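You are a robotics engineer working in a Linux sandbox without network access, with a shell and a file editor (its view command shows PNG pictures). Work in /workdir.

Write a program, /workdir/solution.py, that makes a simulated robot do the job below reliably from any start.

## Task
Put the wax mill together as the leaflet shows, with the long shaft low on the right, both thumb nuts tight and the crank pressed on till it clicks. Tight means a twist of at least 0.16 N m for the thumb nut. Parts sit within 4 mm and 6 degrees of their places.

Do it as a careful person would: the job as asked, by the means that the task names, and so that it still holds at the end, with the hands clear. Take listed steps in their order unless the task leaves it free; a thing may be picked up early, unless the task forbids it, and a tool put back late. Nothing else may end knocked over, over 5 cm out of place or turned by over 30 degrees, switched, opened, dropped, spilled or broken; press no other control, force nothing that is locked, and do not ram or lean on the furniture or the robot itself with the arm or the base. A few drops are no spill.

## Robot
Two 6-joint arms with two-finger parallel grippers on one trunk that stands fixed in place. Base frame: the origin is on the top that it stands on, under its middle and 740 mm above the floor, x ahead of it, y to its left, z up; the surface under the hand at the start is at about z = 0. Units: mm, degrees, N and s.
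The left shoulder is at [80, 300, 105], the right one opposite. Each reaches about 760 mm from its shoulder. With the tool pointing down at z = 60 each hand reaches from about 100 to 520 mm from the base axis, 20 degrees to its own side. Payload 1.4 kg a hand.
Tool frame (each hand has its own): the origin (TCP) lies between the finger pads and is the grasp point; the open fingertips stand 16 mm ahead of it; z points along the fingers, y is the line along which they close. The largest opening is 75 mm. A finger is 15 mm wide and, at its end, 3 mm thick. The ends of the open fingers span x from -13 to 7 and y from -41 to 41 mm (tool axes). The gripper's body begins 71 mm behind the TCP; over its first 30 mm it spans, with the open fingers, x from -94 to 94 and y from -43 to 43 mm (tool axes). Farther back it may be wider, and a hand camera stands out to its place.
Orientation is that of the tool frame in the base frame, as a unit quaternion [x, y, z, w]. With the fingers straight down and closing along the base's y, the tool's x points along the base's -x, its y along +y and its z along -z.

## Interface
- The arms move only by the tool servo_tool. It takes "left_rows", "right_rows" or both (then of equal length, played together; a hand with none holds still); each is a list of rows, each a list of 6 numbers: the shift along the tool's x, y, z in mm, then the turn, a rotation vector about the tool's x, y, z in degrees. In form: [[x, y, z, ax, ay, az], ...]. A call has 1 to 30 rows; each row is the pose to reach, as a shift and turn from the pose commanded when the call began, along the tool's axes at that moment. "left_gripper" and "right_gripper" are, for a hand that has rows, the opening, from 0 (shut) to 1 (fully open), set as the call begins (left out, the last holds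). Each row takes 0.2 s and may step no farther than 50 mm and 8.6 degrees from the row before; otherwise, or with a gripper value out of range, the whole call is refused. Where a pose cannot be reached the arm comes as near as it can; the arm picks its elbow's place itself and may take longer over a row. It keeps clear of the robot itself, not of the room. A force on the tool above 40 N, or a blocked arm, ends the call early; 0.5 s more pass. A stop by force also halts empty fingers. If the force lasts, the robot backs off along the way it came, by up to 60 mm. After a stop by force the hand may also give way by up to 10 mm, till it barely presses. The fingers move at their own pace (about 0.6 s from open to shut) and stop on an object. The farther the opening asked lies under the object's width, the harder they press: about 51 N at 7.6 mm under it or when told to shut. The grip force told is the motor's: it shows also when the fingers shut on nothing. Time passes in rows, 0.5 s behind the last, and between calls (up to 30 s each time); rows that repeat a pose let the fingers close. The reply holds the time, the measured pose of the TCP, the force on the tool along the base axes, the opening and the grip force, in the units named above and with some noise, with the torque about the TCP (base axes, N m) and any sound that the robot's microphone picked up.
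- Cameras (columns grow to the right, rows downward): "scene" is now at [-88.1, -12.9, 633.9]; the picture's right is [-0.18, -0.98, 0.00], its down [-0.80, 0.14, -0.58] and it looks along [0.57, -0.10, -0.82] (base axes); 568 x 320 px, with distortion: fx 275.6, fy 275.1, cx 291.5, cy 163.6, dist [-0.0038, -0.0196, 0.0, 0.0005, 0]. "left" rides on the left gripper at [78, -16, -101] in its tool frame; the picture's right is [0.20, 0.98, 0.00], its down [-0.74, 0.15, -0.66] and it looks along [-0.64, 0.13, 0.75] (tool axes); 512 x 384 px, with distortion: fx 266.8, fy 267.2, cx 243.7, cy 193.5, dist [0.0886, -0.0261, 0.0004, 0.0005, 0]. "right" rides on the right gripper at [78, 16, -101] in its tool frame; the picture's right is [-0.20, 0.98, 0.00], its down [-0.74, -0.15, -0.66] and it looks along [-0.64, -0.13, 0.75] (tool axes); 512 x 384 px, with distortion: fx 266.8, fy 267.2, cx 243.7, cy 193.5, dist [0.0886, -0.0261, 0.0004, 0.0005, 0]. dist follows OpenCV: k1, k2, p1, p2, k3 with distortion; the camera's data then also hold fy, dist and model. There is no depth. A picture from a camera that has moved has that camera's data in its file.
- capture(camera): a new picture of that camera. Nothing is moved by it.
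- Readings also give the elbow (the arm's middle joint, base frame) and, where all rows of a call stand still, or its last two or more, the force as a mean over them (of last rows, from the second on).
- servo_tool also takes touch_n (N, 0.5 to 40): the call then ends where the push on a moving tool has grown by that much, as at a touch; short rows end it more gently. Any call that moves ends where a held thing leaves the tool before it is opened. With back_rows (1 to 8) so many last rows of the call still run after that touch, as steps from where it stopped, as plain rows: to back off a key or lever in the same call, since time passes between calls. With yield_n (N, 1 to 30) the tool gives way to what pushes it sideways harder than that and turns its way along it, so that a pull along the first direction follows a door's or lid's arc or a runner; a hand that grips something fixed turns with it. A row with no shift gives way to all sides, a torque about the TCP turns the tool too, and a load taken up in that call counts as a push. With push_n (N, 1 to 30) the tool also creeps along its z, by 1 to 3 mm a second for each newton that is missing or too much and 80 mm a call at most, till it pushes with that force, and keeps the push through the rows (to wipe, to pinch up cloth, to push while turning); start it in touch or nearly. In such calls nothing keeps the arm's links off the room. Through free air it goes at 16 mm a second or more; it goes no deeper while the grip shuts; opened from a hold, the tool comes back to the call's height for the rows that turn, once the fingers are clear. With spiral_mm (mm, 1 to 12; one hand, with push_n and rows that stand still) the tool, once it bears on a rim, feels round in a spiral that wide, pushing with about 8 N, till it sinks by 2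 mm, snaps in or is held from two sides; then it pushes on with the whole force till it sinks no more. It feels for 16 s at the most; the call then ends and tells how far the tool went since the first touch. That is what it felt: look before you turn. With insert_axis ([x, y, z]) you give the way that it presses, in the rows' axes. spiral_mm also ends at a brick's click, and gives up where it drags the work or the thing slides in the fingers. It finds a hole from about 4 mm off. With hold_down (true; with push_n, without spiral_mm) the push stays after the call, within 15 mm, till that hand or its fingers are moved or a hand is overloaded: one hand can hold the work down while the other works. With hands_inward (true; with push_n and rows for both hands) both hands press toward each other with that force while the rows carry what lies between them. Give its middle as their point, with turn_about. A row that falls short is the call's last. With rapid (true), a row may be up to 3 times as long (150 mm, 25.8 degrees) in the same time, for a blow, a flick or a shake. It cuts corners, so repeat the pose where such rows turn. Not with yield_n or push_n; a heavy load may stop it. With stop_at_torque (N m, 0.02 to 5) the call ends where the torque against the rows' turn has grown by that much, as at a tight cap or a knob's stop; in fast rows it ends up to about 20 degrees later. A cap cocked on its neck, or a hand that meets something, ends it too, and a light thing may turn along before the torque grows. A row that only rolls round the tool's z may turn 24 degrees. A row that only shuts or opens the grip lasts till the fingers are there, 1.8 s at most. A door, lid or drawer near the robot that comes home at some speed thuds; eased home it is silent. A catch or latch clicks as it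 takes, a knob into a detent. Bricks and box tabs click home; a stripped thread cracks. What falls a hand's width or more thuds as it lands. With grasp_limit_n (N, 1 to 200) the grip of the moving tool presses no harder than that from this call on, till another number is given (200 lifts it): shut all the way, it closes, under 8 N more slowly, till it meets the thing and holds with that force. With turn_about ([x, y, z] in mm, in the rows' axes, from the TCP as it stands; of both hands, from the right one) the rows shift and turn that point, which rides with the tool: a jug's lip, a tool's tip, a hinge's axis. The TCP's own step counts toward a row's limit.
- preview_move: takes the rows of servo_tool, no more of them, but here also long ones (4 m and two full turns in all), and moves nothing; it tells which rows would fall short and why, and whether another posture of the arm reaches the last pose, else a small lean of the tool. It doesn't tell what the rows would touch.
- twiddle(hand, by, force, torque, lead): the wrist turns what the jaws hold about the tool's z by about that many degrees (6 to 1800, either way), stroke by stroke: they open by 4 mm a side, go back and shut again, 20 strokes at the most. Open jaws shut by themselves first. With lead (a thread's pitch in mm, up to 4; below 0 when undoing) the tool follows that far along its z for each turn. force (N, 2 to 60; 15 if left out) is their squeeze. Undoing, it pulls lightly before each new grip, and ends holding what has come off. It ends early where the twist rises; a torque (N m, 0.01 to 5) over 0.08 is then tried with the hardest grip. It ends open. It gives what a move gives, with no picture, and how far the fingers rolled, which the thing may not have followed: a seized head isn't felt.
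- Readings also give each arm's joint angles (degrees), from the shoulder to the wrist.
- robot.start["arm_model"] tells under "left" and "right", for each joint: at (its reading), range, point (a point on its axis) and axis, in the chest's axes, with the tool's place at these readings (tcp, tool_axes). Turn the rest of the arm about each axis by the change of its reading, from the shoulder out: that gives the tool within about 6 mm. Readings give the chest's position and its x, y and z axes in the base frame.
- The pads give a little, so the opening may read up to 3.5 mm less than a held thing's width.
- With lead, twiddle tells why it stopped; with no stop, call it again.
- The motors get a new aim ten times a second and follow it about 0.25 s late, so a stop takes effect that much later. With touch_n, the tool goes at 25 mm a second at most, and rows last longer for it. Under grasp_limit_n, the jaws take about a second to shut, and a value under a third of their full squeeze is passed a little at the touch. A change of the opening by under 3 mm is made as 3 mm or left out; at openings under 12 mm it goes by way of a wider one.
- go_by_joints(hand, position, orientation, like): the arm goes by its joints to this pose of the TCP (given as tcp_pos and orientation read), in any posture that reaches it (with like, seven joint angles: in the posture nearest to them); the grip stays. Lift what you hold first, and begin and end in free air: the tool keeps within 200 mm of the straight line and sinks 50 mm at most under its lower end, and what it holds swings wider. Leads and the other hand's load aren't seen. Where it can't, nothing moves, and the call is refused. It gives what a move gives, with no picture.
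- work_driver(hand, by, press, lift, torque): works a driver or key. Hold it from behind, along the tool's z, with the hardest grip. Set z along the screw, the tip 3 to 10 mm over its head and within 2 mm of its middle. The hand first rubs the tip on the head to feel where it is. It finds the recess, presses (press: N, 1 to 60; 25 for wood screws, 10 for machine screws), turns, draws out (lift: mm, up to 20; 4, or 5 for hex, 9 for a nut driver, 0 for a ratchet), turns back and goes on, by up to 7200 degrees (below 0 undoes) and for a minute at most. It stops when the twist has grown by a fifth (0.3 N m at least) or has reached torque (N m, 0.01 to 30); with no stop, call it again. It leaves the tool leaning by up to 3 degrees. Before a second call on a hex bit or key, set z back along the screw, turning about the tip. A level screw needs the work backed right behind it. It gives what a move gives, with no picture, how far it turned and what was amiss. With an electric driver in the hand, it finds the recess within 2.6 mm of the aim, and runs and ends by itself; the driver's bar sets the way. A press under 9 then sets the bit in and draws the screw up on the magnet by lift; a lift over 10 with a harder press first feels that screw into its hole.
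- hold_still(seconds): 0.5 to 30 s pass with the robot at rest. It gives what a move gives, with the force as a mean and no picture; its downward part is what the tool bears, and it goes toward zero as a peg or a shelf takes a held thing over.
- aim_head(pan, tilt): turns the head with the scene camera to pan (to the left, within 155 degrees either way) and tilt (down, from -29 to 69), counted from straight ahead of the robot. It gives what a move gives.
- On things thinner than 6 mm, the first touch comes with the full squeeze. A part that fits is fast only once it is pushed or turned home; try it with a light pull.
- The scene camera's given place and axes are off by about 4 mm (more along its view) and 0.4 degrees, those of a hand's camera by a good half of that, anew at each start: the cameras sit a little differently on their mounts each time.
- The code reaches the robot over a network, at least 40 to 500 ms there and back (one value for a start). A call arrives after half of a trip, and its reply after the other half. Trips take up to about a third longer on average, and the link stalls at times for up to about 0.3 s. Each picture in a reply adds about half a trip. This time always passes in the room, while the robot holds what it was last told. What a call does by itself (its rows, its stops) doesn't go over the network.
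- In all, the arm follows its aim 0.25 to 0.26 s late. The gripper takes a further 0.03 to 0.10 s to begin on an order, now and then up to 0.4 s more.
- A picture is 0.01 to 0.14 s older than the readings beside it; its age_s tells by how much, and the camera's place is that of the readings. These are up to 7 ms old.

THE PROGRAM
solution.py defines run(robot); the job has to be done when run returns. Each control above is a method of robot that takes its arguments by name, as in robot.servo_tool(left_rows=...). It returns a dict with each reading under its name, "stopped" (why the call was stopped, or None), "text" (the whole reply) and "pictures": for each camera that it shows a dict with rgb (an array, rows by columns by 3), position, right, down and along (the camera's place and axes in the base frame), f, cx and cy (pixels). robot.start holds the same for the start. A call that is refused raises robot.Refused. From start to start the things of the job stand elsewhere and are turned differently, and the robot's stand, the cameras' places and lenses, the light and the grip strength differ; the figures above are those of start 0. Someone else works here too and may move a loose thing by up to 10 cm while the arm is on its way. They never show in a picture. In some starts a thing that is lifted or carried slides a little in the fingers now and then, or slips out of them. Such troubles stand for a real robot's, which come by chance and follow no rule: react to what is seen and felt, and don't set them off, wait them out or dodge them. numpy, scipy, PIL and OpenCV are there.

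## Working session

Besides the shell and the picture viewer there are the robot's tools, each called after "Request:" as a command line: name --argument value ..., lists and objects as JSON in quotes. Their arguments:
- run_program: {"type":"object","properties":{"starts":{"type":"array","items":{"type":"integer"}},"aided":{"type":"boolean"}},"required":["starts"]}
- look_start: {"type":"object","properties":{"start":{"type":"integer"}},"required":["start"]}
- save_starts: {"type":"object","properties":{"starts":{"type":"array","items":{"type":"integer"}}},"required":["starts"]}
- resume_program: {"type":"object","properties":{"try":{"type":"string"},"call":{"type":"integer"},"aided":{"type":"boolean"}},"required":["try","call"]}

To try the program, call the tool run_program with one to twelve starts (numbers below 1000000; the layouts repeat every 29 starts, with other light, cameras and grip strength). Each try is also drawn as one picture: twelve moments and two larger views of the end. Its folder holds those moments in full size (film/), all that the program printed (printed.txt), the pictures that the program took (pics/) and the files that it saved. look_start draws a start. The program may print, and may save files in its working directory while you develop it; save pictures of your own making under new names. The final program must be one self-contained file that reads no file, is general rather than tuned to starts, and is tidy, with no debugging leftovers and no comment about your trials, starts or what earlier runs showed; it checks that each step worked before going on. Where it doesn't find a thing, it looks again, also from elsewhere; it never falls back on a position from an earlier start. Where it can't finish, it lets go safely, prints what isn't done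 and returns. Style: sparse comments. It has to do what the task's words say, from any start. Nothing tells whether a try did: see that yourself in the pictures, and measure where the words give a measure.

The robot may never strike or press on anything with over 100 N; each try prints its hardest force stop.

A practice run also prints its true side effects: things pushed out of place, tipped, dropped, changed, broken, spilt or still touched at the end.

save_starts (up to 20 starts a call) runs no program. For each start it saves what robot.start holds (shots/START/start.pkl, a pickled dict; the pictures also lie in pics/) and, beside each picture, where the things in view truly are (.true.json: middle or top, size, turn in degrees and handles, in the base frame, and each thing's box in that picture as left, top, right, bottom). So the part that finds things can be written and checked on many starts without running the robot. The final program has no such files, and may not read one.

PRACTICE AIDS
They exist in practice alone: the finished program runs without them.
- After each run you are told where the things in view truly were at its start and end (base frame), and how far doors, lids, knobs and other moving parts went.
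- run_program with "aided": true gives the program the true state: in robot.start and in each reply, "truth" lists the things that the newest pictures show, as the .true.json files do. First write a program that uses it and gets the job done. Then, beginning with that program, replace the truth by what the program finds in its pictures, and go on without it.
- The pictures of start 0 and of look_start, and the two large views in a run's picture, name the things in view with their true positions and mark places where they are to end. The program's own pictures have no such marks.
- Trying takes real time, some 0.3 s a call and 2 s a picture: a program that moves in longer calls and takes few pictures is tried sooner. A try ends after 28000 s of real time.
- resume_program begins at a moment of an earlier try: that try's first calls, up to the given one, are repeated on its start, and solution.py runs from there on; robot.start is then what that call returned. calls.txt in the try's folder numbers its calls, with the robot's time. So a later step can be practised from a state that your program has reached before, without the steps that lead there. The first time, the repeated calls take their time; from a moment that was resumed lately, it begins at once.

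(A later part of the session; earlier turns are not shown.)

```bash
cd /workdir && cat src/i_find.py src/j_hands.py
```

```text
from h_plan import *


# ---------------------------------------------------------------- finding things

# For each kind: its colours, the first of them telling most, and the turns on the table worth trying.
LOOKS = dict(frame=(("green",), range(-30, 31, 15)), rack=(("wood", "steel"), range(-30, 31, 15)),
             trough=(("copper",), range(0, 180, 15)), bridge=(("red",), range(0, 180, 15)),
             board=(("brown",), range(0, 180, 12)), block=(("brass",), range(0, 180, 15)),
             crank=(("iron", "wood"), range(0, 360, 15)), nut=(("iron",), [0]),
             long=(("steel",), range(0, 360, 15)), short=(("steel",), range(0, 180, 15)))
# Iron is told from shadow by its darkness alone, so several levels of that are tried.
IRON_LEVELS = (-0.2, 0.2, 0.6, 1.1)
TABLE_LOW, TABLE_HIGH = np.array([[-130, -640], [740, 580]])
# The leaflet's print: across, up and how dark it is there.
PRINT = np.array([(y, z, 1.0) for y in (148, 50, -50, -148) for z in (108, 183)]
                 + [(160, 33, 1), (30, 42, 2), (-85, 40, 2), (-130, 40, 2), (170, 250, 1), (100, 250, 1)]
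                 + [(y, z, 0) for y in (196, 99, 0, -99, -196) for z in (110, 190)]
                 + [(y, z, 0) for y in (160, 80, -20) for z in (75, 155)]
                 + [(y, 40, 0) for y in (198, 90, -35)] + [(y, 250, 0) for y in (20, -60, -140)])


SIGHTS = np.array([pose(R=tool_axes(yaw, pitch)) for yaw in range(-180, 180, 15) for pitch in range(5, 81, 15)])


def cut(image, x, y, w, h):
    return cv2.warpAffine(image, np.float32([[1, 0, -x], [0, 1, -y]]), (w, h), flags=cv2.INTER_NEAREST)


class Finder(Planner):
    def __init__(self, robot):
        super().__init__(robot)
        self.trial, self.attempt = Thing("nut", np.eye(4)), None
        cells = np.stack(np.meshgrid(*map(np.arange, TABLE_LOW + 30, TABLE_HIGH - 20, (20, 20)), [10.0]), -1).reshape(-1, 3)
        reach = np.min([norm(cells[:, :2] - arm.base, axis=1) for arm in self.arms], 0)
        self.cells = cells[(reach > 70) & (reach < 640) & (norm(cells, axis=1) > 80)]
        self.unseen, self.hints, self.refuted = np.ones(len(self.cells), bool), [], []

    def clear(self, view, but=None):
        """The pixels that show nothing known."""
        return cv2.dilate(view.mask(self.in_view(view, but)), np.ones((5, 5))) == 0

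    def sightings(self, view, kind, but=None):
        """For each patch of a kind's colour, poses on the table whose silhouettes cover it, with how well they do."""
        colours, found = LOOKS[kind][0], []
        X = self.table_points(view, np.stack(np.meshgrid(*(np.arange(2, n, 4) for n in view.size)), -1).reshape(-1, 2))
        table = np.uint8(((X[:, :2] > TABLE_LOW) & (X[:, :2] < TABLE_HIGH)).all(1)).reshape(view.size[1] // 4, -1)
        clear = self.clear(view, but) & (cv2.resize(table, view.size, interpolation=cv2.INTER_NEAREST) > 0)
        for lighter in IRON_LEVELS if colours[0] == "iron" else [0]:
            likes = [np.float32(likeness(view.tint + np.float32(EZ * lighter * (colour == "iron")), colour) * clear)
                     for colour in colours]
            patches = cv2.morphologyEx(np.uint8(likes[0] > 0.5), cv2.MORPH_OPEN, np.ones((2, 2)))
            joined = cv2.dilate(patches, np.ones((11, 11) if kind == "rack" else (3, 3)))
            _, labels, stats, _ = cv2.connectedComponentsWithStats(joined)
            found += [self.covers(view, kind, (labels == k) & (patches > 0), likes, clear)
                      for k in np.argsort(-stats[1:, 4])[:14] + 1]
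        found = sorted(filter(None, found), key=lambda tried: -tried[0][0])
        at = [apply(tried[0][1], middle(kind)) for tried in found]
        return [tried for k, tried in enumerate(found) if all(norm(at[k] - better) > 20 for better in at[:k])]

    def covers(self, view, kind, patch, likes, clear):
        """Slides a kind's silhouette, at each of its turns, onto a patch."""
        shape, (colours, yaws), C = SHAPES[kind], LOOKS[kind], inv(view.eye.camera(view.pose))
        level, tried = min((shape.high - shape.low)[2] / 2, 50), []
        at = self.table_points(view, [cv2.findNonZero(np.uint8(patch)).mean((0, 1))], level)[0]
        area = np.count_nonzero(view.mask([(shape, C @ flat(*at[:2]) @ lying(kind))], colours[:1]))
        if not 0.15 * area < patch.sum() < 3 * area:
            return []
        turns = [(EZ, yaw) for yaw in yaws]
        if kind in self.fallen:
            turns += [(up, yaw) for up in SIDES.get(kind, ())[1:] for yaw in range(0, 360, 20)]
        worth = [2 * like - clear for like in likes]
        for up, yaw in turns:
            T = flat(*at[:2], 0, yaw) @ lying(kind, up)
            for slide in (0.5, 0.1):
                M = view.mask([(shape, C @ T)], colours)
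                x, y, w, h = cv2.boundingRect(M)
                if not w:
                    break
                r = int(slide * max(w, h)) + 2
                score = sum(cv2.matchTemplate(cut(image, x - r, y - r, w + 2 * r, h + 2 * r),
                                              np.float32(M[y:y + h, x:x + w] == j + 1), cv2.TM_CCORR)
                            for j, image in enumerate(worth))
                uv = view.project(apply(C, [*apply(T, middle(kind))[:2], level]))
                ends = self.table_points(view, [uv, uv + cv2.minMaxLoc(score)[3] - r], level)
                T = shifted(T, ends[1] - ends[0])
            M = view.mask([(shape, C @ T)], colours)
            hit = np.array([like[M == j + 1].sum() for j, like in enumerate(likes)])
            whole = np.array([(0.3 + 0.7 * clear[M == j + 1]).sum() for j in range(len(likes))]) + 1
            tried.append((min(hit.sum() / (whole.sum() + (patch & (M == 0)).sum()), 1.6 * (hit / whole).min()), T))
        return sorted(tried, key=lambda t: -t[0])

    def spot(self, view, kind, but=None):
        """Where a picture shows things of a kind that are not yet known: cover, share of edges met, pose."""
        found, others = [], self.in_view(view, but)
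        for tried in self.sightings(view, kind, but)[:4]:
            fits = []
            count = (8 if kind == "block" and view.eye is not self.head else 3) * (3 if kind in self.fallen else 1)
            for cover, T in tried[:count]:
                if cover > max(0.3, 0.8 * tried[0][0]):
                    self.trial.kind, self.trial.shape, self.trial.T = kind, SHAPES[kind], T
                    self.assume(self.trial, planar(T, 3, 6))
                    m = self.match(view, self.trial, others)
                    unlikely = (T[2, 2] < 0.9) * (0.1 if view.eye is self.head else 0.02)
                    fits.append((tried[0][0], m["share"] - unlikely, on_table(kind, T @ twist(m["d"]))))
            found += sorted(fits, key=lambda f: f[1])[-1:]
        return sorted(found, key=lambda f: -f[0] * f[1])

    def spot_leaflet(self, view):
        places = np.array([flat(x, y, 0, yaw) for x in range(450, 740, 8) for y in range(-560, 500, 10)
                           for yaw in range(-15, 16, 5)])
        places = inv(view.pose) @ places
        X = np.c_[PRINT[:, 1] * 138 / 265 - 96, PRINT[:, :2]]
        uv = view.project(X @ places[:, :3, :3].swapaxes(1, 2) + places[:, None, :3, 3])
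        shown = view.inside(uv) & (view.sample(np.float32(self.clear(view)), uv) > 0.9)
        dark = -view.sample(cv2.GaussianBlur(view.tint[..., 2], (0, 0), 1.5), uv)
        a, b = (shown * (v - (v * shown).sum(1, keepdims=True) / (shown.sum(1, keepdims=True) + 1e-9))
                for v in (dark, PRINT[:, 2]))
        score = (a * b).sum(1) / (norm(a, axis=1) * norm(b, axis=1) + 1) * np.sqrt(shown.mean(1))
        if score.max() > 0.62:
            T = view.pose @ places[score.argmax()]
            self.lay(Thing("leaflet", T), T, 0, 0)

    def add(self, kind, T, view):
        """Takes a thing as found, unless something else is there or a closer look has ruled it out."""
        X = apply(T, skin(SHAPES[kind], 12))
        if (view.eye is self.head and any(k == kind and norm(p - T[:3, 3]) < 25 for k, p in self.refuted)
                or any(t.shape.distance(apply(inv(self.place(t)), X)).min() < -4 for t in self.things)):
            return
        thing = Thing(kind, T)
        self.lay(thing, T, 6, 8)
        self.track([view], thing, [np.zeros((6, 6))])
        if kind == "rack":
            thing.kind, thing.shape = "cradle", SHAPES["cradle"]
            for roller, seat in IN_CRADLE.items():
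                self.lay(Thing(roller, seat), thing.T @ seat, 5, 2)

    def scan(self, view):
        """Takes in the missing things that a picture shows, and notes what else may be one."""
        if view.eye is self.head and not self.of_kind("leaflet"):
            self.spot_leaflet(view)
        for kind in self.missing():
            if kind in self.missing() and (kind not in IN_CRADLE or self.of_kind("cradle")):
                sought = "rack" if kind == "cradle" else kind
                for cover, share, T in self.spot(view, sought):
                    if cover * share < 0.33:
                        self.hints.append((cover * share, sought, T))
                    elif kind in self.missing():
                        self.add(sought, T, view)
        X = apply(inv(view.eye.camera(view.pose)), self.cells)
        uv, open_table = view.project(X), cv2.erode(np.float32(self.clear(view)), np.ones((7, 7)))
        self.unseen &= ~((X[:, 2] > 0) & view.inside(uv, 15) & (view.sample(open_table, uv[None])[0] > 0.9))

    def scan_by_head(self, pan, tilt):
        self.call("aim_head", pan=pan, tilt=tilt)
        self.scan(self.look(self.head))

    def vantage(self, arms, X, dislike, distances=(200, 260, 320), but=(), busy=()):
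        """The arm and pose from which a hand's camera best sees some points, or None.

        dislike rates the directions of view; busy are postures of the other arm, the first of which hides the view."""
        along, tools, costs = SIGHTS[:, :3, 2], [], []
        other = self.other(arms[0])
        hiding = [(t.shape, t.T) for t in self.things if t not in but and not t.hand] + self.fixtures
        hiding += other.bodies(busy[0]) if len(busy) else []
        seen = np.mean([View.cast([(shape, pose(-x) @ T) for shape, T in hiding], -along)[0] > 300 for x in X], 0)
        outlook = np.where(seen > 0.2, dislike(along) + 10 * (1 - seen), np.inf)[:, None, None]
        cameras = (pose(np.mean(X, 0)) @ SIGHTS[:, None, None] @ spins(2, np.arange(0, 360, 20))[:, None]
                   @ np.array([pose((0, -0.12 * d, -d)) for d in distances]))
        for arm in arms:
            T = cameras @ inv(arm.mount)
            q, room = backward(arm.base, T)
            cost = norm((q - arm.joints()) * JOINT_WORTH, axis=-1) / 300 + 20 / np.maximum(room, 1)
            cost += outlook + np.array(distances) / 100 + shunning(arm, T)
            at = T[..., :3, 3]
            inside = ((at[..., :2] > TABLE_LOW + 60) & (at[..., :2] < TABLE_HIGH - 60)).all(-1) & (at[..., 2] > 95)
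            tools.append(T.reshape(-1, 4, 4))
            costs.append(np.where((room > 6) & inside, cost, np.inf).ravel())
        for a, k in cheapest(np.array(costs), 500):
            arm, T = arms[a], tools[a][k]
            q, eye = backward(arm.base, T)[0][None], (T @ arm.mount)[:3, 3]
            points, own = hand_points(arm, 75, False), [(shape, pose(-eye) @ B) for shape, B in arm.bodies(q[0])[3:]]
            if (all(clearance(arm, q, points, other.bodies(posture), 45)[0] > 35 for posture in busy)
                    and clearance(arm, q, points, self.obstacles(arm, parked=not len(busy)), 30)[0] > 22
                    and View.cast(own, (np.mean(X, 0) - eye)[None])[0][0] > 1):
                return arm, T

    def look_from(self, place):
        """Takes a camera to a place that vantage gave."""
        if not place:
            raise Trouble("no place to look from")
        self.attempt = place
        self.go(*place, 75)
        self.attempt = None
        return self.look(place[0])

    def track(self, views, thing, doubts, least=0.3):
        """Follows a thing that may have moved by any of the doubts; tells whether it is there, or None if hidden."""
        start, results = self.state(), []
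        for k, doubt in enumerate(doubts):
            self.restore(start)
            self.loosen(thing, doubt)
            score, verdicts = -0.05 * k, []
            for view in views:
                m = self.match(view, thing)
                score += (m["share"] - 0.4) * m["length"] / (m["length"] + 100)
                if m["length"] > (25 if view.eye is self.head else 60):
                    verdicts.append(m["share"] > least)
                    if m["share"] > 0.3:
                        self.accept(m)
            results.append((score, any(verdicts) if verdicts else None, self.state()))
        _, found, state = max(results, key=lambda result: result[0])
        self.restore(state if found else start)
        return found

    def search(self, kind):
        """Looks for a missing thing with the head, then with the hands where the head saw too little."""
        self.unseen[:], self.hints = True, []
        for arm in self.arms:
            self.park(arm)
        for pan, tilt in ((-12, 50), (-55, 62), (40, 60), (-95, 69)):
            if kind in self.missing():
                self.scan_by_head(pan, tilt)
        near = self.last_seen.get(kind, np.mean([t.T[:3, 3] for t in self.things] or self.cells, 0))
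        for _ in range(8):
            if kind not in self.missing():
                return
            self.hints = [h for h in self.hints if h[0] > 0.12 and h[1] == kind]
            if self.hints:
                best = max(self.hints, key=lambda h: h[0])
                target = best[2][:3, 3]
            else:
                X = self.cells[self.unseen]
                X = X[np.min([t.shape.distance(apply(inv(t.T), X)) for t in self.things], 0) > 12]
                if not len(X):
                    break
                crowd = np.exp(-norm(X[:, None] - X, axis=2) / 60).sum(1)
                target = X[np.argmax(np.sqrt(crowd) / (norm(X - near, axis=1) + 100))]
            with contextlib.suppress(Trouble):
                self.scan(self.look_from(self.vantage(self.arms, [target + 10 * EZ], lambda along: 3 * along[:, 2])))
            self.unseen &= norm(self.cells - target, axis=1) > 45
            self.hints = [h for h in self.hints if norm(h[2][:3, 3] - target) > 40]
        if kind in self.missing():
            self.fallen.add(kind)
            self.refuted = [r for r in self.refuted if r[0] != kind]
from i_find import *


# ---------------------------------------------------------------- taking and leaving parts

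# How far a part may have moved in the fingers (across, between them, downward) or in the mill: hardly, a little, much.
SLIPS = [(0.3, 0.1, 0.3, 0.2, 0.5, 0.2), (1.5, 0.5, 3, 1.2, 5, 1.2), (3, 1, 9, 2.5, 14, 2.5)]
SHAKES = [spread([shift] * 3 + [turn] * 3) for shift, turn in ((0.5, 0.6), (2.5, 4), (6, 9))]
HARDEST = 200


def sample_points(thing, T, count=8):
    X = skin(thing.shape, 12)
    return apply(T, X[np.linspace(0, len(X) - 1, count).astype(int)])


class Handler(Finder):
    def calibrate(self, arm):
        """Learns the arm's errors from the frame, seen from several sides, and the camera's from the fingers."""
        tips, seen = Thing("tips", np.eye(4)), 0
        tips.hand = arm
        self.assume(tips, spread([0.4, 0.4, 0.4, 0.1, 0.1, 0.1]))
        for x, y, z in ((0.6, 0.5, -0.6), (0.1, 0.75, -0.65), (0.8, 0.2, -0.55), (0.4, 0.4, -0.8), (0.5, 0.7, -0.5)):
            place = self.vantage([arm], apply(self.frame.T, [(0, 0, 90)]),
                                 lambda along: 8 * norm(along - (x, -arm.side * y, z), axis=1), (260, 300), [self.frame])
            view = self.look_from(place)
            m = self.match(view, tips, [])
            if m["share"] > 0.33:
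                self.accept(m)
            seen += self.observe(view, self.frame)
            self.scan(view)
            if seen == 3:
                break
        if seen < 2:
            self.forget(self.frame)
            raise Trouble(f"the {arm.hand} camera does not show the frame where it should be")

    def look_at_mill(self, arm):
        """Pictures by a hand and, if it keeps watch, by the other one."""
        views = [self.look(eye) for eye in (arm, self.other(arm)) if eye is arm or eye.watching]
        for view in views:
            for thing in [self.frame] + [t for t in self.of_kind("bridge") if t.fitted]:
                self.observe(view, thing)
        return views

    def confirm(self, arm, thing):
        """Looks at a part that is to be taken and follows it if it lies elsewhere."""
        view = self.look_at_mill(arm)[0]
        if lowest(thing.kind, thing.T) > 4:
            found = self.track([view], thing, SHAKES[:2 if thing.kind in IN_CRADLE else 3]) is not False
        else:
            self.loosen(thing, planar(thing.T, 0.5, 1))
            m = self.match(view, thing)
            rivals = [(share, T) for cover, share, T in self.spot(view, thing.kind, thing)
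                      if cover > 0.4 and norm(T[:3, 3] - thing.T[:3, 3]) < 130]
            share, T = min(rivals, key=lambda r: norm(r[1][:3, 3] - thing.T[:3, 3]), default=(0, None))
            if share > m["share"] + 0.05:
                self.lay(thing, T, 4, 5)
                m = self.match(view, thing)
            if found := m["share"] > 0.3:
                self.accept(m)
        if not found:
            self.refuted.append((thing.kind, thing.T[:3, 3]))
            self.forget(thing)
            raise Trouble(f"the {thing.kind} is not where it was")

    def stays(self, arm, thing, turn, within):
        """Whether a look shows a part so near to its known pose that the planned grasp still serves."""
        before = thing.T @ turn
        self.confirm(arm, thing)
        change = untwist(inv(before) @ thing.T @ turn)
        return norm(change[:3]) < within and norm(change[3:]) < 15

    def pick(self, thing, side):
        for _ in range(4):
            plan = thing.plan = self.plan(thing, side)
            arm, grasp, turn = plan.arm, plan.grasp, inv(thing.T) @ plan.picked
            self.attempt = arm, plan.picked @ grasp.T
            self.go(arm, plan.picked @ grasp.T @ STANDOFF, grasp.opening)
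            if self.stays(arm, thing, turn, 15):
                tool = thing.T @ turn @ grasp.T
                arm.way_out = [tool @ STANDOFF]
                self.straight(arm, tool @ pose(-14 * EZ), tool @ pose(-1.5 * EZ), step=14)
                if self.stays(arm, thing, turn, 6):
                    self.settle(arm, thing.T @ turn @ grasp.T, 1.5, 1)
                    self.close_on(arm, thing, turn, grasp)
                    self.attempt = None
                    return
                self.withdraw(arm)
        raise Trouble(f"the {thing.kind} did not stay put")

    def close_on(self, arm, thing, turn, grasp):
        self.grip(arm, 0, grasp_limit_n=HARDEST)
        if not max(grasp.width - 4.5, 0.4) < arm.opening < grasp.width + 3:
            self.grip(arm, grasp.opening)
            self.fallen.add(thing.kind)
            self.loosen(thing, planar(thing.T, 4, 8))
            raise Trouble(f"the fingers did not close on the {thing.kind}")
        off = untwist(inv(arm.true()) @ thing.T @ turn @ grasp.T) * [1, 0, 1, 0, 1, 0]
        thing.T, thing.hand, thing.grasp, arm.load = twist(off) @ inv(grasp.T), arm, grasp, thing
        self.assume(thing, spread([1.5, 0.5, 1.5, 1, 2, 1], inv(thing.T)))
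        arm.way_out = [LIFT @ arm.true()]
        self.withdraw(arm)
        self.inspect(arm)

    def inspect(self, arm, pressing=False):
        """Looks at the mill and at what a hand holds."""
        thing, tool = arm.load, arm.true()
        pads = inv(thing.T) @ pose(8 * EZ, rot(EY * np.degrees(np.arctan2(-tool[2, 0], -tool[2, 2]))))
        doubts = [spread(sigmas, pads) + spread([0, 0, 0, 0, 1.5 * sigmas[4] * (thing.kind == "crank"), 0],
                                                pose(HANDLE_X * EX)) for sigmas in SLIPS]
        self.loosen(arm, np.diag(REST_SIGMA ** 2) * (1 if pressing else 0.1), REST)
        if self.track(self.look_at_mill(arm), thing, doubts, 0.18) is False and not pressing:
            self.fallen.add(thing.kind)
            raise Trouble(f"the {thing.kind} is no longer held as it was")

    def carry(self, thing, T, step=12.0):
        self.straight(thing.hand, T @ inv(thing.T), step=step)

    def align(self, thing, approach, k, within=0.7):
        """Brings a held part to one of the poses on its way, by sight."""
        for tries in range(6):
            self.inspect(thing.hand)
            held = dataclasses.replace(thing.grasp, T=inv(thing.T))
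            slid = norm(apply(thing.T @ thing.grasp.T, 8 * EZ) - 8 * EZ) > 12
            if slid or not np.isfinite(self.put_cost(thing.hand, thing, approach, held, -1)):
                raise Trouble(f"the {thing.kind} has slid in the fingers")
            miss = norm(untwist(inv(approach.way[k]) @ self.place(thing)) * [1, 1, 1, 0.5, 0.5, 0.5])
            if miss < within + 0.25 * tries:
                return
            self.carry(thing, approach.way[k])
        raise Trouble(f"the {thing.kind} could not be lined up")

    def post_watch(self, thing, approach):
        """Has the other hand's camera watch a held part, since that hides the mill from its own."""
        arm, other, tools = thing.hand, self.other(thing.hand), approach.way @ inv(thing.T)
        leaving = self.exit_from(arm, thing, tools[2], thing.grasp.release - 2, approach.exits)[1]
        own = (tools[1] @ arm.mount)[:3, 2]
        place = self.vantage([other], np.vstack([sample_points(thing, T, 6) for T in approach.way[1:3]]),
                             lambda along: 4 * np.abs(along @ own) + 3 * np.abs(along[:, 2] + 0.55),
                             busy=backward(arm.base, np.array([tools[1], *tools, *leaving]))[0])
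        if place:
            try:
                self.travel(*place, 75)
                other.watching = True
            except Trouble:
                other.shunned.append(place[1])
                if not arm.load:
                    raise
                self.park(other)

    def bring(self, thing, approach):
        """Takes a held part to where it is about to touch."""
        arm, first = thing.hand, approach.way[0] @ inv(thing.T)
        self.attempt = arm, approach.way[2] @ inv(thing.T)
        if norm((self.place(thing) - approach.way[1])[:2, 3]) < 20 and self.slack(
                arm, [arm.true(), first], arm.opening, self.obstacles(arm)) > 0.5:
            self.straight(arm, first, step=15)
        else:
            self.go(arm, first)
        self.post_watch(thing, approach)
        self.align(thing, approach, 0, 1.5 if thing.kind == "trough" else 3)
        arm.way_out = [arm.true()]
        self.carry(thing, approach.way[1])
        self.align(thing, approach, 1)
        arm.way_out.insert(0, arm.true())

    def press(self, arm, *stops, step=5.0, **options):
        """Leads the tool through poses, as far as it will go."""
        return self.play(arm, lines([arm.true(arm.aim), *stops], step), pressing=True, **options)

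    def relax(self, arm):
        self.press(arm, arm.true(between(arm.read, arm.aim, 0.15)))

    def loose_hold(self, thing):
        """Notes that a part no longer moves with the hand."""
        arm, T = thing.hand, self.place(thing)
        arm.load = None
        self.attach(thing, T, [1] * 6)

    def let_go(self, thing, exits):
        arm = thing.hand
        self.loose_hold(thing)
        self.leave(arm, thing, exits)

    def leave(self, arm, thing, exits):
        self.relax(arm)
        arm.way_out = self.exit_from(arm, thing, arm.true(), thing.grasp.release - 2, exits)[1]
        self.grip(arm, thing.grasp.release)
        self.withdraw(arm)

    def lay_down(self, thing, approach):
        arm = thing.hand
        self.attempt = arm, approach.way[2] @ inv(thing.T)
        self.go(arm, approach.way[0] @ inv(thing.T))
        self.inspect(arm, True)
        arm.way_out = [arm.true()]
        self.press(arm, shifted(arm.true(), -EZ * (lowest(thing.kind, self.place(thing)) + 3)), touch_n=20)
        self.let_go(thing, approach.exits)
        self.lay(thing, on_table(thing.kind, thing.T), 4, 5)
        self.attempt = None
```

```bash
cd /workdir && cat src/k_job.py
```

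```text
from j_hands import *


# ---------------------------------------------------------------- the job

STEPS = [("trough", 1), ("long", 1), ("short", 1), ("block", 1), ("block", -1), ("bridge", 1),
         ("nut", 1), ("nut", -1), ("board", 1), ("crank", 1)]
STROKE, THREAD_PITCH = 100, 1.25
TIGHT, TIGHT_ENOUGH = 0.33, 0.24
FEATHER_GRIP, LIGHT_GRIP, FIRM_GRIP = 8, 15, 45
HUB = Shape(SHAPES["crank"].pieces[:1])


def seat(kind, side):
    """Where a part belongs in the mill."""
    at = dict(trough=(0, 0, BASE_TOP), long=(0, 0, SHAFT_Z), short=(0, 0, SHAFT_Z + 44),
              block=(0, side * CHEEK_Y, BLOCK_Z), bridge=(0, 0, BRIDGE_Z), board=(PIN_X, 0, BRACKET_TOP),
              nut=(side * STUD_X, side * CHEEK_Y, NUT_Z), crank=(0, SHOULDER_Y, SHAFT_Z))
    return pose(at[kind], rot(EY * 90 * (kind == "crank")))


class Job(Handler):
    def survey(self):
        self.search("frame")
        if not self.of_kind("frame"):
            raise Trouble("the frame was not found")
        for arm in self.arms:
            self.calibrate(arm)
        self.find_all()

    def find_all(self):
        for kind in COUNT:
            if kind in self.missing():
                self.search(kind)

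    def miss(self, thing, side):
        """A part's shift and turn from its seat, in the mill's axes."""
        S, P = seat(thing.kind, side), inv(self.frame.T) @ self.place(thing)
        if thing.kind in (*ROUND, "crank"):
            axis = ROUND.get(thing.kind, EY)
            return np.r_[(P - S)[:3, 3], np.degrees(np.cross(axis, P[:3, :3] @ axis))]
        return min((untwist(inv(S) @ P @ turn) for turn in SYMMETRIES[thing.kind]), key=lambda d: norm(d[3:]))

    def sits(self, thing, side):
        miss = self.miss(thing, side) / (1 + 0.25 * thing.refits)
        if thing.kind in (*IN_CRADLE, "crank"):
            miss[1] /= 2
        return norm(miss[:3]) < 3.3 and norm(miss[3:]) < 4.5

    def look_from_afar(self, thing):
        """Looks at a part in the mill from a good place; tells whether it is there, or None if it is hidden."""
        place = self.vantage(self.arms, sample_points(thing, thing.T), lambda along: 3 * np.abs(along[:, 2] + 0.55),
                             (170, 220, 270), [thing])
        if place:
            view = self.look_from(place)
            self.observe(view, self.frame)
            return self.track([view], thing, SHAKES)

    def choose(self, kind, side):
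        """A part of a kind that is not yet fitted; one that was lost over its seat is sought there first."""
        home = self.frame.T @ seat(kind, side)
        if kind in self.missing() and norm((self.last_seen.get(kind, np.zeros(3)) - home[:3, 3])[:2]) < 40:
            thing = Thing(kind, home)
            self.attach(thing, home, [1] * 6)
            if self.look_from_afar(thing):
                self.things.append(thing)
                thing.placed = self.sits(thing, side) and kind not in ("nut", "crank")
        if all(t.fitted for t in self.of_kind(kind)):
            self.search(kind)
        loose = [t for t in self.of_kind(kind) if not t.fitted]
        if not loose:
            raise Trouble(f"the {kind} was not found")
        return max(loose, key=lambda t: (lowest(kind, t.T) > 4, side * t.T[1, 3]))

    def fetch(self, thing, side):
        """Takes a part so that it can be fitted, laying it down in between where that is needed."""
        for _ in range(6):
            self.pick(thing, side)
            thing.plan = self.plan(thing, side)
            if thing.plan.approach.frame:
                return thing.plan.approach
            self.lay_down(thing, thing.plan.approach)
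        raise Trouble(f"the {thing.kind} could not be taken the right way")

    # ------------------------------------------------------------ parts that are set in

    def shortfall(self, thing, approach):
        return (approach.way[2] - self.place(thing))[:3, 3] @ approach.direction

    def nudge(self, thing, approach, advance):
        """Moves the command on along the way, and against what the part is seen to be off its line."""
        arm, P, goal, way = thing.hand, self.place(thing), approach.way[2], approach.direction
        off = (goal - P)[:3, 3] - way * self.shortfall(thing, approach)
        turn = np.degrees(np.cross(P[:3, 1], goal[:3, 1])) if thing.kind == "crank" else rotvec(goal @ inv(P))
        aim = shifted(turned(arm.true(arm.aim), 0.8 * turn, P[:3, 3]), 0.5 * off + advance * way)
        stopped = self.press(arm, aim, aim, step=max(3, advance / 4))["stopped"]
        self.inspect(arm, True)
        return stopped

    def lower(self, thing, approach):
        """Leads a part along the last stretch, by short steps while it may catch on a rim; tells what is left."""
        arm, length = thing.hand, norm((approach.way[2] - approach.way[1])[:3, 3])
        left, stalls = self.shortfall(thing, approach), 0
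        for _ in range(12):
            if left < 1.2 or stalls > (0 if left < 2.5 else 2):
                break
            step = min(left + 2.5 + 2 * stalls, 6.5 if length - left < 8 else 11 if stalls else 30)
            self.nudge(thing, approach, step - (arm.true(arm.aim) - arm.true())[:3, 3] @ approach.direction)
            before, left = left, self.shortfall(thing, approach)
            stalls = stalls + 1 if before - left < 1.5 else 0
        return left

    def feel_round(self, thing, approach):
        arm = thing.hand
        self.grip(arm, None, push_n=8, spiral_mm=4, insert_axis=(approach.direction @ arm.true()[:3, :3]).tolist())
        arm.aim = arm.read
        self.inspect(arm, True)

    def insert(self, thing, approach, short=3.0):
        for attempt in range(4):
            left = self.lower(thing, approach)
            if left > short and attempt % 2:
                self.feel_round(thing, approach)
                left = self.lower(thing, approach)
            if left <= short:
                return
            self.press(thing.hand, pose(-2 * approach.direction) @ approach.way[1] @ inv(thing.T))
            self.align(thing, approach, 1)
        raise Trouble(f"the {thing.kind} did not go in")

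    def set_in(self, thing, approach):
        self.insert(thing, approach)
        thing.placed = True
        self.let_go(thing, approach.exits)

    def check_seat(self, thing, side, arm):
        """Makes sure that a part which was let go sits in its place."""
        self.attach(thing, self.frame.T @ pose(EY * self.miss(thing, side)[1]) @ seat(thing.kind, side), [1] * 6)
        seen = arm and self.track(self.look_at_mill(arm), thing, SHAKES)
        if not (seen and self.sits(thing, side)):
            seen = self.look_from_afar(thing)
        if seen is False:
            self.fallen.add(thing.kind)
            self.forget(thing)
        if seen is False or not self.sits(thing, side):
            thing.placed, thing.refits = False, thing.refits + 1
            raise Trouble(f"the {thing.kind} does not sit in its place")

    # ------------------------------------------------------------ nuts

    def stroke(self, thing, height, first, last):
        """The tool's poses as it turns a nut at a height from one angle to another."""
        start = thing.plan.approach.stops[2].copy()
        start[2, 3] = height
        angles = np.linspace(first, last, int(abs(last - first) / 8) + 2)
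        return self.frame.T @ start @ spins(2, -angles) @ (inv(thing.T) if thing.hand else thing.grasp.T)

    def stroke_angle(self, thing):
        return -yaw_of(thing.plan.arm.true() @ inv(self.stroke(thing, NUT_Z, 0, 0)[0]))

    def start_nut(self, thing, approach):
        """Turns a nut onto its stud and keeps hold of it until a light pull shows that the thread has caught."""
        arm = thing.hand
        for _ in range(4):
            self.press(arm, self.stroke(thing, STUD_TOP - 3, 0, 0)[0], step=2)
            self.play(arm, self.stroke(thing, STUD_TOP - 3, 0, STROKE), pressing=True)
            self.inspect(arm, True)
            if self.caught(thing):
                thing.placed = True
                return self.loose_hold(thing)
            self.play(arm, self.stroke(thing, STUD_TOP + 4, STROKE, 0))
            self.align(thing, approach, 1)
        raise Trouble("the nut did not catch the thread")

    def caught(self, thing):
        arm, low = thing.hand, thing.hand.true()
        self.press(arm, pose(7 * EZ) @ low)
        if arm.true()[2, 3] - low[2, 3] < 3.5:
            self.press(arm, low)
            return True
        return False

    def tighten(self, thing, side, arm):
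        """Runs a nut down in a light grip, then turns it in a firm one until two strokes in a row meet the torque."""
        home = self.frame.T @ seat("nut", side)
        self.attach(thing, pose(EZ * max(self.miss(thing, side)[2], 0)) @ home, [0.3, 0.3, 1, 0.2, 0.2, 0.1])
        if not arm:
            arm = thing.plan.arm
            self.go(arm, self.stroke(thing, thing.T[2, 3], 0, 0)[0] @ STANDOFF, thing.grasp.opening)
            self.look_at_mill(arm)
            self.straight(arm, self.stroke(thing, thing.T[2, 3], 0, 0)[0], step=12)
            self.settle(arm, self.stroke(thing, thing.T[2, 3], 0, 0)[0], 1.2)
        stops = 0
        for count in range(45):
            above = max(self.miss(thing, side)[2], 0)
            self.reach_back(arm, thing, NUT_Z + above, count % 3 == 0)
            firm = above < 1.5 or count > 18
            self.grip(arm, 0, grasp_limit_n=HARDEST if count > 30 else FIRM_GRIP if firm else LIGHT_GRIP)
            if abs(arm.opening - thing.grasp.width) > 4:
                self.grip(arm, 44)
                self.fallen.add("nut")
                self.forget(thing)
                raise Trouble("the nut is not on its stud")
            stopped = self.turn_nut(arm, thing, NUT_Z + above - 0.5, firm and (TIGHT_ENOUGH if count > 30 else TIGHT))
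            stopped &= above < 3
            stops = stops + 1 if stopped and (not stops or self.stroke_angle(thing) < 50) else int(stopped)
            if stops == 2:
                return self.leave(arm, thing, thing.plan.approach.exits)
        raise Trouble("the nut did not get tight")

    def reach_back(self, arm, thing, height, look):
        arm.way_out = [arm.true() @ STANDOFF]
        self.run_free(arm, [arm.true(between(arm.read, arm.aim, 0.5))] * 3
                      + list(self.stroke(thing, height, self.stroke_angle(thing), 0)), opening=44, pressing=True)
        arm.way_out = [arm.true() @ STANDOFF]
        if look:
            self.track(self.look_at_mill(arm), thing, [spread([0.1, 0.1, 1, 0.1, 0.1, 0])])

    def turn_nut(self, arm, thing, height, torque):
        """One stroke; tells whether the torque stopped it."""
        reply = self.play(arm, self.stroke(thing, height, 0, STROKE)[1:], pressing=True,
                          **dict(stop_at_torque=torque) if torque else {})
        thing.T = shifted(thing.T, -EZ * THREAD_PITCH * self.stroke_angle(thing) / 360 * (height > NUT_Z - 0.5))
        return bool(reply["stopped"]) and "torque" in reply["stopped"]

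    # ------------------------------------------------------------ crank

    def press_on(self, thing, approach):
        """Slips the crank onto the shaft and pushes, keeping it straight, until it is heard to click."""
        arm, self.clicks = thing.hand, 0
        self.insert(thing, approach, 9)
        for _ in range(22):
            if self.clicks or self.nudge(thing, approach, 4):
                break
        self.relax(arm)
        if not self.clicks:
            raise Trouble("the crank did not click")
        self.inspect(arm, True)
        thing.placed = True
        self.loose_hold(thing)
        self.wind_down(arm, thing)
        self.leave(arm, thing, approach.exits)

    def winding_way(self, arm, thing, spin, back):
        """Tool poses that take the handle round by an angle, rolling and leaning about it as needed."""
        tool, handle = arm.true(between(arm.read, arm.aim, 0.5)), apply(thing.T, (HANDLE_X, -46, 0))
        bodies = self.obstacles(arm, [thing]) + [(HUB, thing.T)]
        turns = sorted(itertools.product(range(-75, 76, 15), range(-30, 31, 6)),
                       key=lambda turn: abs(turn[0] - spin / 2) + 2 * abs(turn[1]))

        def at(share, angle, roll, lean):
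            leaning = turned(tool, tool[:3, 1] * lean * min(2 * share, 1), handle)
            moved = apply(turned(pose(back * share), EY * angle * share, thing.T[:3, 3]), handle)
            return shifted(turned(leaning, EY * roll * share, handle), moved - handle)

        for turn in turns:
            if self.slack(arm, [at(1, spin, *turn), at(1, spin, *turn) @ STANDOFF], 34, bodies) > 1.3:
                for angle in (spin, spin - 360 * np.sign(spin)):
                    way = [at(share, angle, *turn) for share in np.linspace(0, 1, int(abs(angle) / 7) + 2)]
                    if self.slack(arm, way, 34, bodies) > 1.3:
                        return way

    def wind_down(self, arm, thing):
        """Turns the crank by its handle, which rolls in a light grip, until it hangs."""
        arm.way_out = [arm.true() @ STANDOFF]
        self.park(self.other(arm))
        for _ in range(3):
            P = thing.T
            spin, back = np.degrees(np.arctan2(P[0, 0], -P[2, 0])), -EY * np.clip(self.miss(thing, 1)[1], 0, 3)
            way = abs(spin) > 3 and self.winding_way(arm, thing, spin, back)
            if not way:
                return
            self.grip(arm, 0, grasp_limit_n=FEATHER_GRIP)
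            self.play(arm, way, pressing=True)
            arm.way_out = [arm.true() @ STANDOFF]
            self.grip(arm, thing.grasp.release)
            thing.T = turned(pose(back) @ P, EY * spin, P[:3, 3])
            self.track(self.look_at_mill(arm), thing, [spread([0.3, 2, 0.3, 0.3, turn, 0.3]) for turn in (3, 12)])

    # ------------------------------------------------------------ the order of work

    def fit(self, kind, side):
        begin = dict(nut=self.start_nut, crank=self.press_on).get(kind, self.set_in)
        complete = self.tighten if kind == "nut" else self.check_seat
        thing, arm = self.choose(kind, side), None
        if not thing.placed:
            approach = self.fetch(thing, side)
            arm = thing.hand
            self.bring(thing, approach)
            begin(thing, approach)
        complete(thing, side, arm)
        self.attach(thing, thing.T, [0.7] * 6)
        thing.fitted = True

    def recover(self):
        """Gets both hands free and into the open."""
        for arm in self.arms:
            if not arm.load and arm.squeeze > 3 and arm.opening > 1:
                self.grip(arm, arm.opening + 12)
            try:
                self.withdraw(arm)
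            except Trouble:
                if thing := arm.load:
                    approach = thing.plan.approach
                    thing.placed = bool(approach.frame) and norm((self.place(thing) - approach.way[2])[:3, 3]) < 12
                    self.let_go(thing, [None])
            if arm.load:
                self.lay_down(arm.load, self.plan(arm.load, 1, stopover=True).approach)

    def persist(self, step, *arguments):
        """Tries a step until it works, shunning what failed; now and then the loose parts are sought anew."""
        for attempt in range(10):
            self.attempt = None
            try:
                self.recover()
                if attempt % 4 == 3 and arguments:
                    for thing in [t for t in self.things if t.kind in TAKEN and lowest(t.kind, t.T) < 4]:
                        self.forget(thing)
                    self.find_all()
                step(*arguments)
                return True
            except (Trouble, np.linalg.LinAlgError) as trouble:
                self.report(trouble)
                if self.attempt:
                    self.attempt[0].shunned.append(self.attempt[1])
        return False

    def report(self, trouble):
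        print(f"Trying again: {trouble}.")

    def work(self):
        done = 0
        if self.persist(self.survey):
            while done < len(STEPS) and self.persist(self.fit, *STEPS[done]):
                done += 1
        self.persist(lambda: [self.park(arm) for arm in self.arms])
        print("Not done: " + ", ".join(kind for kind, _ in STEPS[done:]) if STEPS[done:] else "The mill is assembled.")


TAKEN = {kind for kind, _ in STEPS}


def run(robot):
    Job(robot).work()
```

```bash
cd /workdir && cat dev/harness.py; cat tmp/show.sh tmp/dryall.sh; ls dev tmp | head -150; ls runs | tail -20
```

```text
import sys, os, pickle, time, traceback, glob
sys.path[:0]=['/workdir/src','/workdir/dev','/workdir/tmp']
import importlib
from k_job import *
import k_job
from viz import overlay, truth_pose
np.set_printoptions(linewidth=200,suppress=True,precision=1)
from viz import NAMED
NAME={id(v):k for k,v in NAMED.items()}
def _named(k): return NAMED[k]
Shape.__reduce__=lambda s:(_named,(NAME[id(s)],))
class Tap:
    limit=2200
    def __init__(s,robot,n=0):
        s.robot=robot; s.start=robot.start; s.Refused=robot.Refused; s.n=n; s.t=robot.start['time_s']; s.truth=robot.start.get('truth'); s.out=open('calls.log','w')
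    def __getattr__(s,name):
        def f(**k):
            if s.t>s.limit: raise TimeoutError
            try: r=getattr(s.robot,name)(**k)
            except s.Refused as e:
                print('REFUSED',name,e); raise
            s.n+=1; s.t=r.get('time_s',s.t); s.truth=r.get('truth',s.truth); s.last=r
            h=[h for h in HANDS if h+'_rows' in k or k.get('hand')==h]
            line='%d %.1f %s '%(s.n,s.t,name)+' '.join('%s=%s'%(a,len(b) if a.endswith('rows') and a!='back_rows' else np.round(b,2) if not isinstance(b,str) else b) for a,b in k.items())
            for x in h: line+=' | %s F%s M%s o%.1f g%.0f'%(r[x+'_tcp_pos'],r[x+'_force'],r[x+'_wrist_torque'],r[x+'_opening'],r[x+'_gripper_force'])
            extra=[l for l in r['text'].split('\n') if l and 'joints allow' not in l and not any(l.startswith(p) for p in('time_s','left_','right_','chest','head pan','truth','stops so far'))]
            s.out.write(line+' '+' '.join(extra)[:400]+'\n'); s.out.flush()
            if (r.get('stopped') and 'stop_at_torque' not in k) or 'heard' in r['text']: print('  !',s.n,' '.join(extra)[:110])
            return r
        return f
class Dev(Job):
    views=None; tracking=False; verbose=True; side=1; step=0
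    def log(s,*a):
        with open('log.txt','a') as f: print(*a,file=f)
    def say(s,*a): s.log('[%d %.0fs]'%(s.robot.n,s.robot.t),*a)
    def tell(s,*a): s.say(*a); print('[%d %.0fs]'%(s.robot.n,s.robot.t),*a,flush=True)
    def flush(s,keep=0):
        s.views=s.views or []
        while len(s.views)>keep:
            v=s.views.pop(0); os.makedirs('ov',exist_ok=True)
            pickle.dump(dict(pic=v.pic,eye=v.eye.hand,items=[(t.kind,T) for t,T in v.drawn.items()],others=[(t.kind,T) for t,T in v.all],white=s.white.get(v.eye),truth=v.truth,state=v.state,label=v.label,prior=v.prior),open('ov/%04d.pkl'%v.n,'wb'))
    def shot(s,eye,picture):
        s.flush(1); v=super().shot(eye,picture); v.drawn={}; v.truth=s.robot.truth; v.n=s.robot.n; v.pic=picture; v.label=''; v.prior=[]; s.views.append(v)
        v.state=pickle.dumps({k:x for k,x in s.__dict__.items() if k not in('robot','views')})
        v.all=[(t,s.seen_from(v,t)) for t in s.things]
        return v
    def match(s,view,thing,others=None):
        m=super().match(view,thing,others); m['thing']=thing; m['view']=view
        m['T0']=s.seen_from(view,thing)
        if thing is not s.trial and m['length']>0:
            view.prior.append((thing.kind,m['T0'],m['before'],m['share'],[(NAME[id(a)],T) for a,T in (s.in_view(view,thing) if others is None else others) if id(a) in NAME]))
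            if m['length']>0: view.label+=' %s%d'%(thing.kind[:3],100*m['share'])
        return m
    def accept(s,m):
        super().accept(m); v=m['view']; t=m['thing']
        v.drawn[t]=s.seen_from(v,t)
        if s.verbose and not s.tracking: s.log('    %d %s %s sh%.2f len%d d%s sd%s'%(v.n,v.eye.hand[0],t.kind,m['share'],m['length'],m['d'],np.sqrt(np.diag(m['after']))))
    def add(s,kind,T,view):
        n=len(s.things); super().add(kind,T,view); s.say('add',kind,T[:2,3],round(yaw_of(T)),'up',T[2,:3],len(s.things)>n)
    def plan(s,thing,side,**k):
        p=super().plan(thing,side,**k); g=p.grasp.T; w=p.approach.way[2]
        s.say('plan',thing.kind,p.arm.hand,'w',p.grasp.width,'pad',apply(g,8*EZ),'z',g[:3,2].round(2).tolist(),'final c%.1f'%p.approach.cost if p.approach.frame else 'hop %s'%w[:2,3])
        return p
    def inspect(s,arm,*a,**k):
        t=arm.load; r=super().inspect(arm,*a,**k); P=inv(s.frame.T)@s.place(t)
        s.say('held',t.kind,'at',P[:3,3],'miss',s.miss(t,s.side)[3:],'TRUE',s.true_of(t)); return r
    def true_of(s,t):
        tr=s.robot.truth
        if not tr: return ''
        tr=tr['things'] if isinstance(tr,dict) else tr
        c=apply(s.place(t),(t.shape.low+t.shape.high)/2)
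        near=[x for x in tr if truth_pose(x)[0]==t.kind]
        if not near: return '-'
        x=min(near,key=lambda x:norm(c-x['centre'])); F=s.frame.T[:3,3]; F0=np.array([round((F[0]+2)/50)*50-2,round(F[1]/50)*50,0])
        return '%s yaw %s tilt %s err %s'%(np.array(x['centre'])-F0,x['yaw'],x['tilt'],(c-F)-(np.array(x['centre'])-F0))
    def track(s,views,t,*a):
        s.tracking=True; T0=t.T; r=super().track(views,t,*a); s.tracking=False
        views=[v for v in views if v]
        for v in views:
            if r: v.drawn[t]=s.seen_from(v,t)
        s.log('    %d track %s %s'%(s.robot.n,t.kind,r),*['%s:%s'%(v.eye.hand[0],'/'.join('%d'%(100*p[3]) for p in v.prior if p[0]==t.kind)) for v in views],'moved',untwist(inv(T0)@t.T))
        if not t.hand and t.placed: s.say('check',t.kind,r,s.miss(t,s.side),'TRUE',s.true_of(t))
        return r
    def route(s,arm,goal,opening):
        t0=time.process_time(); w=super().route(arm,goal,opening)
        if arm.load:
            P=forward(arm.base,joint_lines(w,12))[0]@arm.load.T; z=np.array([lowest(arm.load.kind,T) for T in P]); d=norm(np.diff(P[:,:3,3],axis=0),axis=1)
            s.say('route',arm.load.kind,'low' if len(w)>4 else 'SWAY','len %.0f high %.0f max %.0f minx %.0f t %.1f'%(d.sum(),d[z[1:]>75].sum(),z.max(),P[:,0,3].min(),time.process_time()-t0))
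        return w
    def post_watch(s,t,ap):
        super().post_watch(t,ap); o=s.other(t.hand); C=o.true()@o.mount
        s.say('watch',o.watching,o.hand,C[:3,3]-s.frame.T[:3,3],C[:3,2].round(2).tolist())
        if not o.watching: s.tell('no watcher for',t.kind)
    def turn_nut(s,arm,t,height,firm):
        r=super().turn_nut(arm,t,height,firm); d=arm.true()[:3,3]-t.T[:3,3]; M=arm.torque[2]+np.cross(d,arm.force)[2]/1000
        (s.tell if r else s.say)('stroke h%.1f firm %.2f angle %.0f M %.2f g%.0f'%(height,firm,s.stroke_angle(t),M,arm.squeeze),r); return r
    def wind_down(s,arm,t):
        ang=lambda:round(np.degrees(np.arctan2(t.T[0,0],-t.T[2,0])))
        a=ang(); super().wind_down(arm,t); s.tell('wound',a,'->',ang())
    def report(s,e): s.tell('TROUBLE',e,[f.name for f in traceback.extract_tb(e.__traceback__)][2:][-4:])
    def bring(s,thing,approach): super().bring(thing,approach); s.checkpoint('at_%s%d'%(thing.kind,s.side),thing=thing,approach=approach)
    def checkpoint(s,name,**extra):
        s.flush(); d={k:v for k,v in s.__dict__.items() if k!='robot'}
        pickle.dump((d,s.robot.n,dict(extra,step=s.step)),open('ck_%s.pkl'%name,'wb')); s.say('CHECKPOINT',name)
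def load(robot,path,cls=Dev):
    d,n,extra=pickle.load(open(path,'rb'))
    job=cls.__new__(cls); job.__dict__.update(d); job.robot=Tap(robot,n)
    return job,extra
def main(robot,resume=None,steps=STEPS,then=None,cls=Dev,first=None):
    job=None
    try:
        if resume:
            job,extra=load(robot,resume,cls); start=extra['step']
            if first: first(job,extra); start+=1
        else:
            job=cls(Tap(robot)); start=0
            if not job.persist(job.survey): return
            if job.missing(): job.tell('missing',job.missing())
        for i in range(start,len(steps)):
            job.step=i; job.checkpoint(str(i)); job.side=steps[i][1]; job.say('STEP',steps[i])
            if not job.persist(job.fit,*steps[i]): job.tell('GAVE UP',steps[i]); break
            t=min((t for t in job.of_kind(steps[i][0]) if t.fitted),key=lambda t:norm(job.miss(t,job.side)[:3]))
            job.say('miss',t.kind,job.miss(t,job.side))
        job.checkpoint('end')
        if then: then(job)
        job.persist(lambda:[job.park(a) for a in job.arms])
    except Trouble as e: print('TROUBLE',e,[f.name for f in traceback.extract_tb(e.__traceback__)][1:])
    except Exception: traceback.print_exc(file=sys.stdout,limit=-3)
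    if job: job.flush(); job.tell('end')

def replay(run,n):
    """world state before picture n of a run, and that picture's view"""
    d=pickle.load(open('/workdir/runs/%s/ov/%04d.pkl'%(run,n),'rb'))
    W=Job.__new__(Job); W.__dict__.update(pickle.loads(d['state']))
    eye=W.head if d['eye']=='scene' else W.arms[HANDS.index(d['eye'])]
    return W,W.shot(eye,d['pic']),d

def which(robot,*paths):
    """the checkpoint whose readings match those that the program starts with"""
    def err(p):
        d=pickle.load(open(p,'rb'))[0]
        return sum(norm(a.read[:3,3]-robot.start[a.hand+'_tcp_pos']) for a in d['arms'])
    ps=[q for p in paths for q in glob.glob('/workdir/runs/'+p)]
    p=min(ps,key=err); print('resume',p[14:],round(err(p),1)); return p
def start_number(robot):
    def err(p): return norm(np.subtract(pickle.load(open(p,'rb'))['pictures']['scene']['position'],robot.start['pictures']['scene']['position']))
    p=min(glob.glob('/workdir/shots/*/start.pkl'),key=err)
    return int(p.split('/')[-2]) if err(p)<.3 else None
#!/bin/bash
# show.sh run from to : merged log and calls
r=/workdir/runs/$1
( grep -v capture $r/calls.log | sed 's/left joints.*//; s/right joints.*//; s/servo_tool //; s/^\([0-9]*\) /\1 0 C /'; sed 's/^ *\[*\([0-9]*\) /\1 1 /' $r/log.txt ) | sort -s -n -k1,1 -k2,2 | awk -v a=$2 -v b=$3 '$1>=a && $1<=b {$2=""; print}' | grep -v "${4:-XXXX}" | cut -c1-190
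for n in $@; do mkdir -p tmp/dry$n; DRY=/workdir/tmp/dry$n ./py tmp/dry.py "[$n]" | grep -v "stroke\|made up\|watcher\|-> 0\| end" | tr "\n" " "; grep "plan.*hop" tmp/dry$n/log.txt | cut -d" " -f4 | uniq | tr "\n" " "; echo; done
dev:
__pycache__
bench.py
beval.py
bot.py
bview.py
dims.py
exp1.py
exp2.py
exp3.py
fake.py
harness.py
kfit.py
kin.py
layout.py
par.py
viz.py

tmp:
__pycache__
a.png
b.png
built.py
bun.py
c.png
cams.pkl
cases.pkl
crop.py
crops.py
cstat.py
dry
dry.py
dry0
dry1
dry10
dry11
dry12
dry13
dry14
dry15
dry16
dry17
dry18
dry19
dry2
dry2.py
dry3
dry4
dry5
dry6
dry7
dry8
dry9
dryall.sh
e.py
ed.py
fk.py
frame.pkl
hm.py
hv.py
log.pkl
m.py
mont.py
near.py
o1.txt
o2.txt
ov.py
ovs.py
pairs.pkl
parts.pkl
prof
rect.py
res.pkl
self.npy
show.sh
sr.py
src_019
src_v1
src_v2
t.py
t10.py
t2.py
t3.py
t4.py
t5.py
t6.py
t7.py
t8.py
t9.py
tri.py
z.py
015_start3
015_start4
015_start5
015_start7
016_start13
017_start18
018_start0
018_start6
019_start0
019_start1
019_start12
019_start17
019_start19
019_start2
019_start3
019_start4
019_start5
019_start7
019_start8
019_start9
```

```bash
cd /workdir && for s in 0 1 2 3 4 5 7 8 9 12 17 19; do echo "== $s"; grep -h TROUBLE runs/019_start$s/log.txt | cut -c1-120 | sed 's/TROUBLE //' | awk '{k=$0; sub(/^\[[^]]*\] /,"",k); if(k!=p)print; p=k}' | head -9; done
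```

```text
== 0
[210 402s] the bridge slipped out of the fingers ['travel', 'run_free', 'play', 'call']
[217 417s] the bridge is not where it was ['fetch', 'pick', 'stays', 'confirm']
[390 810s] the nut has slid in the fingers ['bring', 'bring', 'align']
[610 1352s] no free way for the right arm ['go', 'travel', 'route', 'route']
[717 1561s] the crank did not click ['press_on']
[876 1842s] the crank does not sit in its place ['check_seat']
[933 2008s] the crank was not found ['choose']
== 1
[84 150s] the trough could not be lined up ['set_in', 'insert', 'align']
[97 184s] no free way for the right arm ['go', 'travel', 'route', 'route']
== 2
[422 842s] the nut has slid in the fingers ['bring', 'bring', 'align']
[649 1292s] the crank did not click ['press_on']
== 3
[27 79s] the trough slipped out of the fingers ['travel', 'run_free', 'play', 'call']
[78 368s] the trough did not stay put ['fetch', 'pick']
[82 403s] the trough is not where it was ['fetch', 'pick', 'stays', 'confirm']
[132 516s] the long has slid in the fingers ['bring', 'bring', 'align']
[499 1205s] the nut has slid in the fingers ['bring', 'bring', 'align']
[720 1663s] the crank did not click ['press_on']
== 4
[588 1125s] the crank did not click ['press_on']
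== 5
[36 104s] the trough is no longer held as it was ['bring', 'align', 'inspect', 'inspect']
[522 1265s] the board slipped out of the fingers ['travel', 'run_free', 'play', 'call']
[628 1485s] the crank did not click ['press_on']
[717 1674s] the crank slipped out of the fingers ['travel', 'run_free', 'play', 'call']
[775 1884s] the crank was not found ['choose']
== 7
[44 110s] the trough is no longer held as it was ['bring', 'align', 'inspect', 'inspect']
[270 588s] the bridge slipped out of the fingers ['travel', 'run_free', 'play', 'call']
[584 1315s] the board does not sit in its place ['check_seat']
[683 1518s] the crank did not click ['press_on']
== 8
[111 260s] the long has slid in the fingers ['bring', 'bring', 'align']
[211 440s] the short does not sit in its place ['check_seat']
[223 460s] the short has slid in the fingers ['bring', 'bring', 'align']
[535 1093s] the nut was not found ['choose']
[655 1394s] the nut is not where it was ['fetch', 'pick', 'stays', 'confirm']
[678 1457s] the nut was not found ['choose']
== 9
[78 142s] the trough could not be lined up ['set_in', 'insert', 'align']
[452 816s] the nut has slid in the fingers ['bring', 'bring', 'align']
[662 1208s] the crank did not click ['press_on']
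[817 1462s] the crank slipped out of the fingers ['travel', 'run_free', 'play', 'call']
[923 1642s] the crank does not sit in its place ['check_seat']
[952 1711s] the crank was not found ['choose']
== 12
[313 589s] the nut is not where it was ['fetch', 'pick', 'stays', 'confirm']
[584 1233s] the nut has slid in the fingers ['bring', 'bring', 'align']
[584 1233s] no grasp was found for the nut ['plan', 'plan']
== 17
[101 258s] the trough does not sit in its place ['check_seat']
[101 258s] no grasp was found for the trough ['fetch', 'pick', 'plan', 'plan']
== 19
[556 1048s] the nut is not where it was ['fetch', 'pick', 'stays', 'confirm']
[586 1144s] the nut was not found ['choose']
[652 1384s] the nut is not where it was ['fetch', 'pick', 'stays', 'confirm']
[704 1631s] the nut was not found ['choose']
[749 1826s] the nut is not where it was ['fetch', 'pick', 'stays', 'confirm']
[777 1918s] the nut was not found ['choose']
[787 1960s] the nut is not where it was ['fetch', 'pick', 'stays', 'confirm']
```

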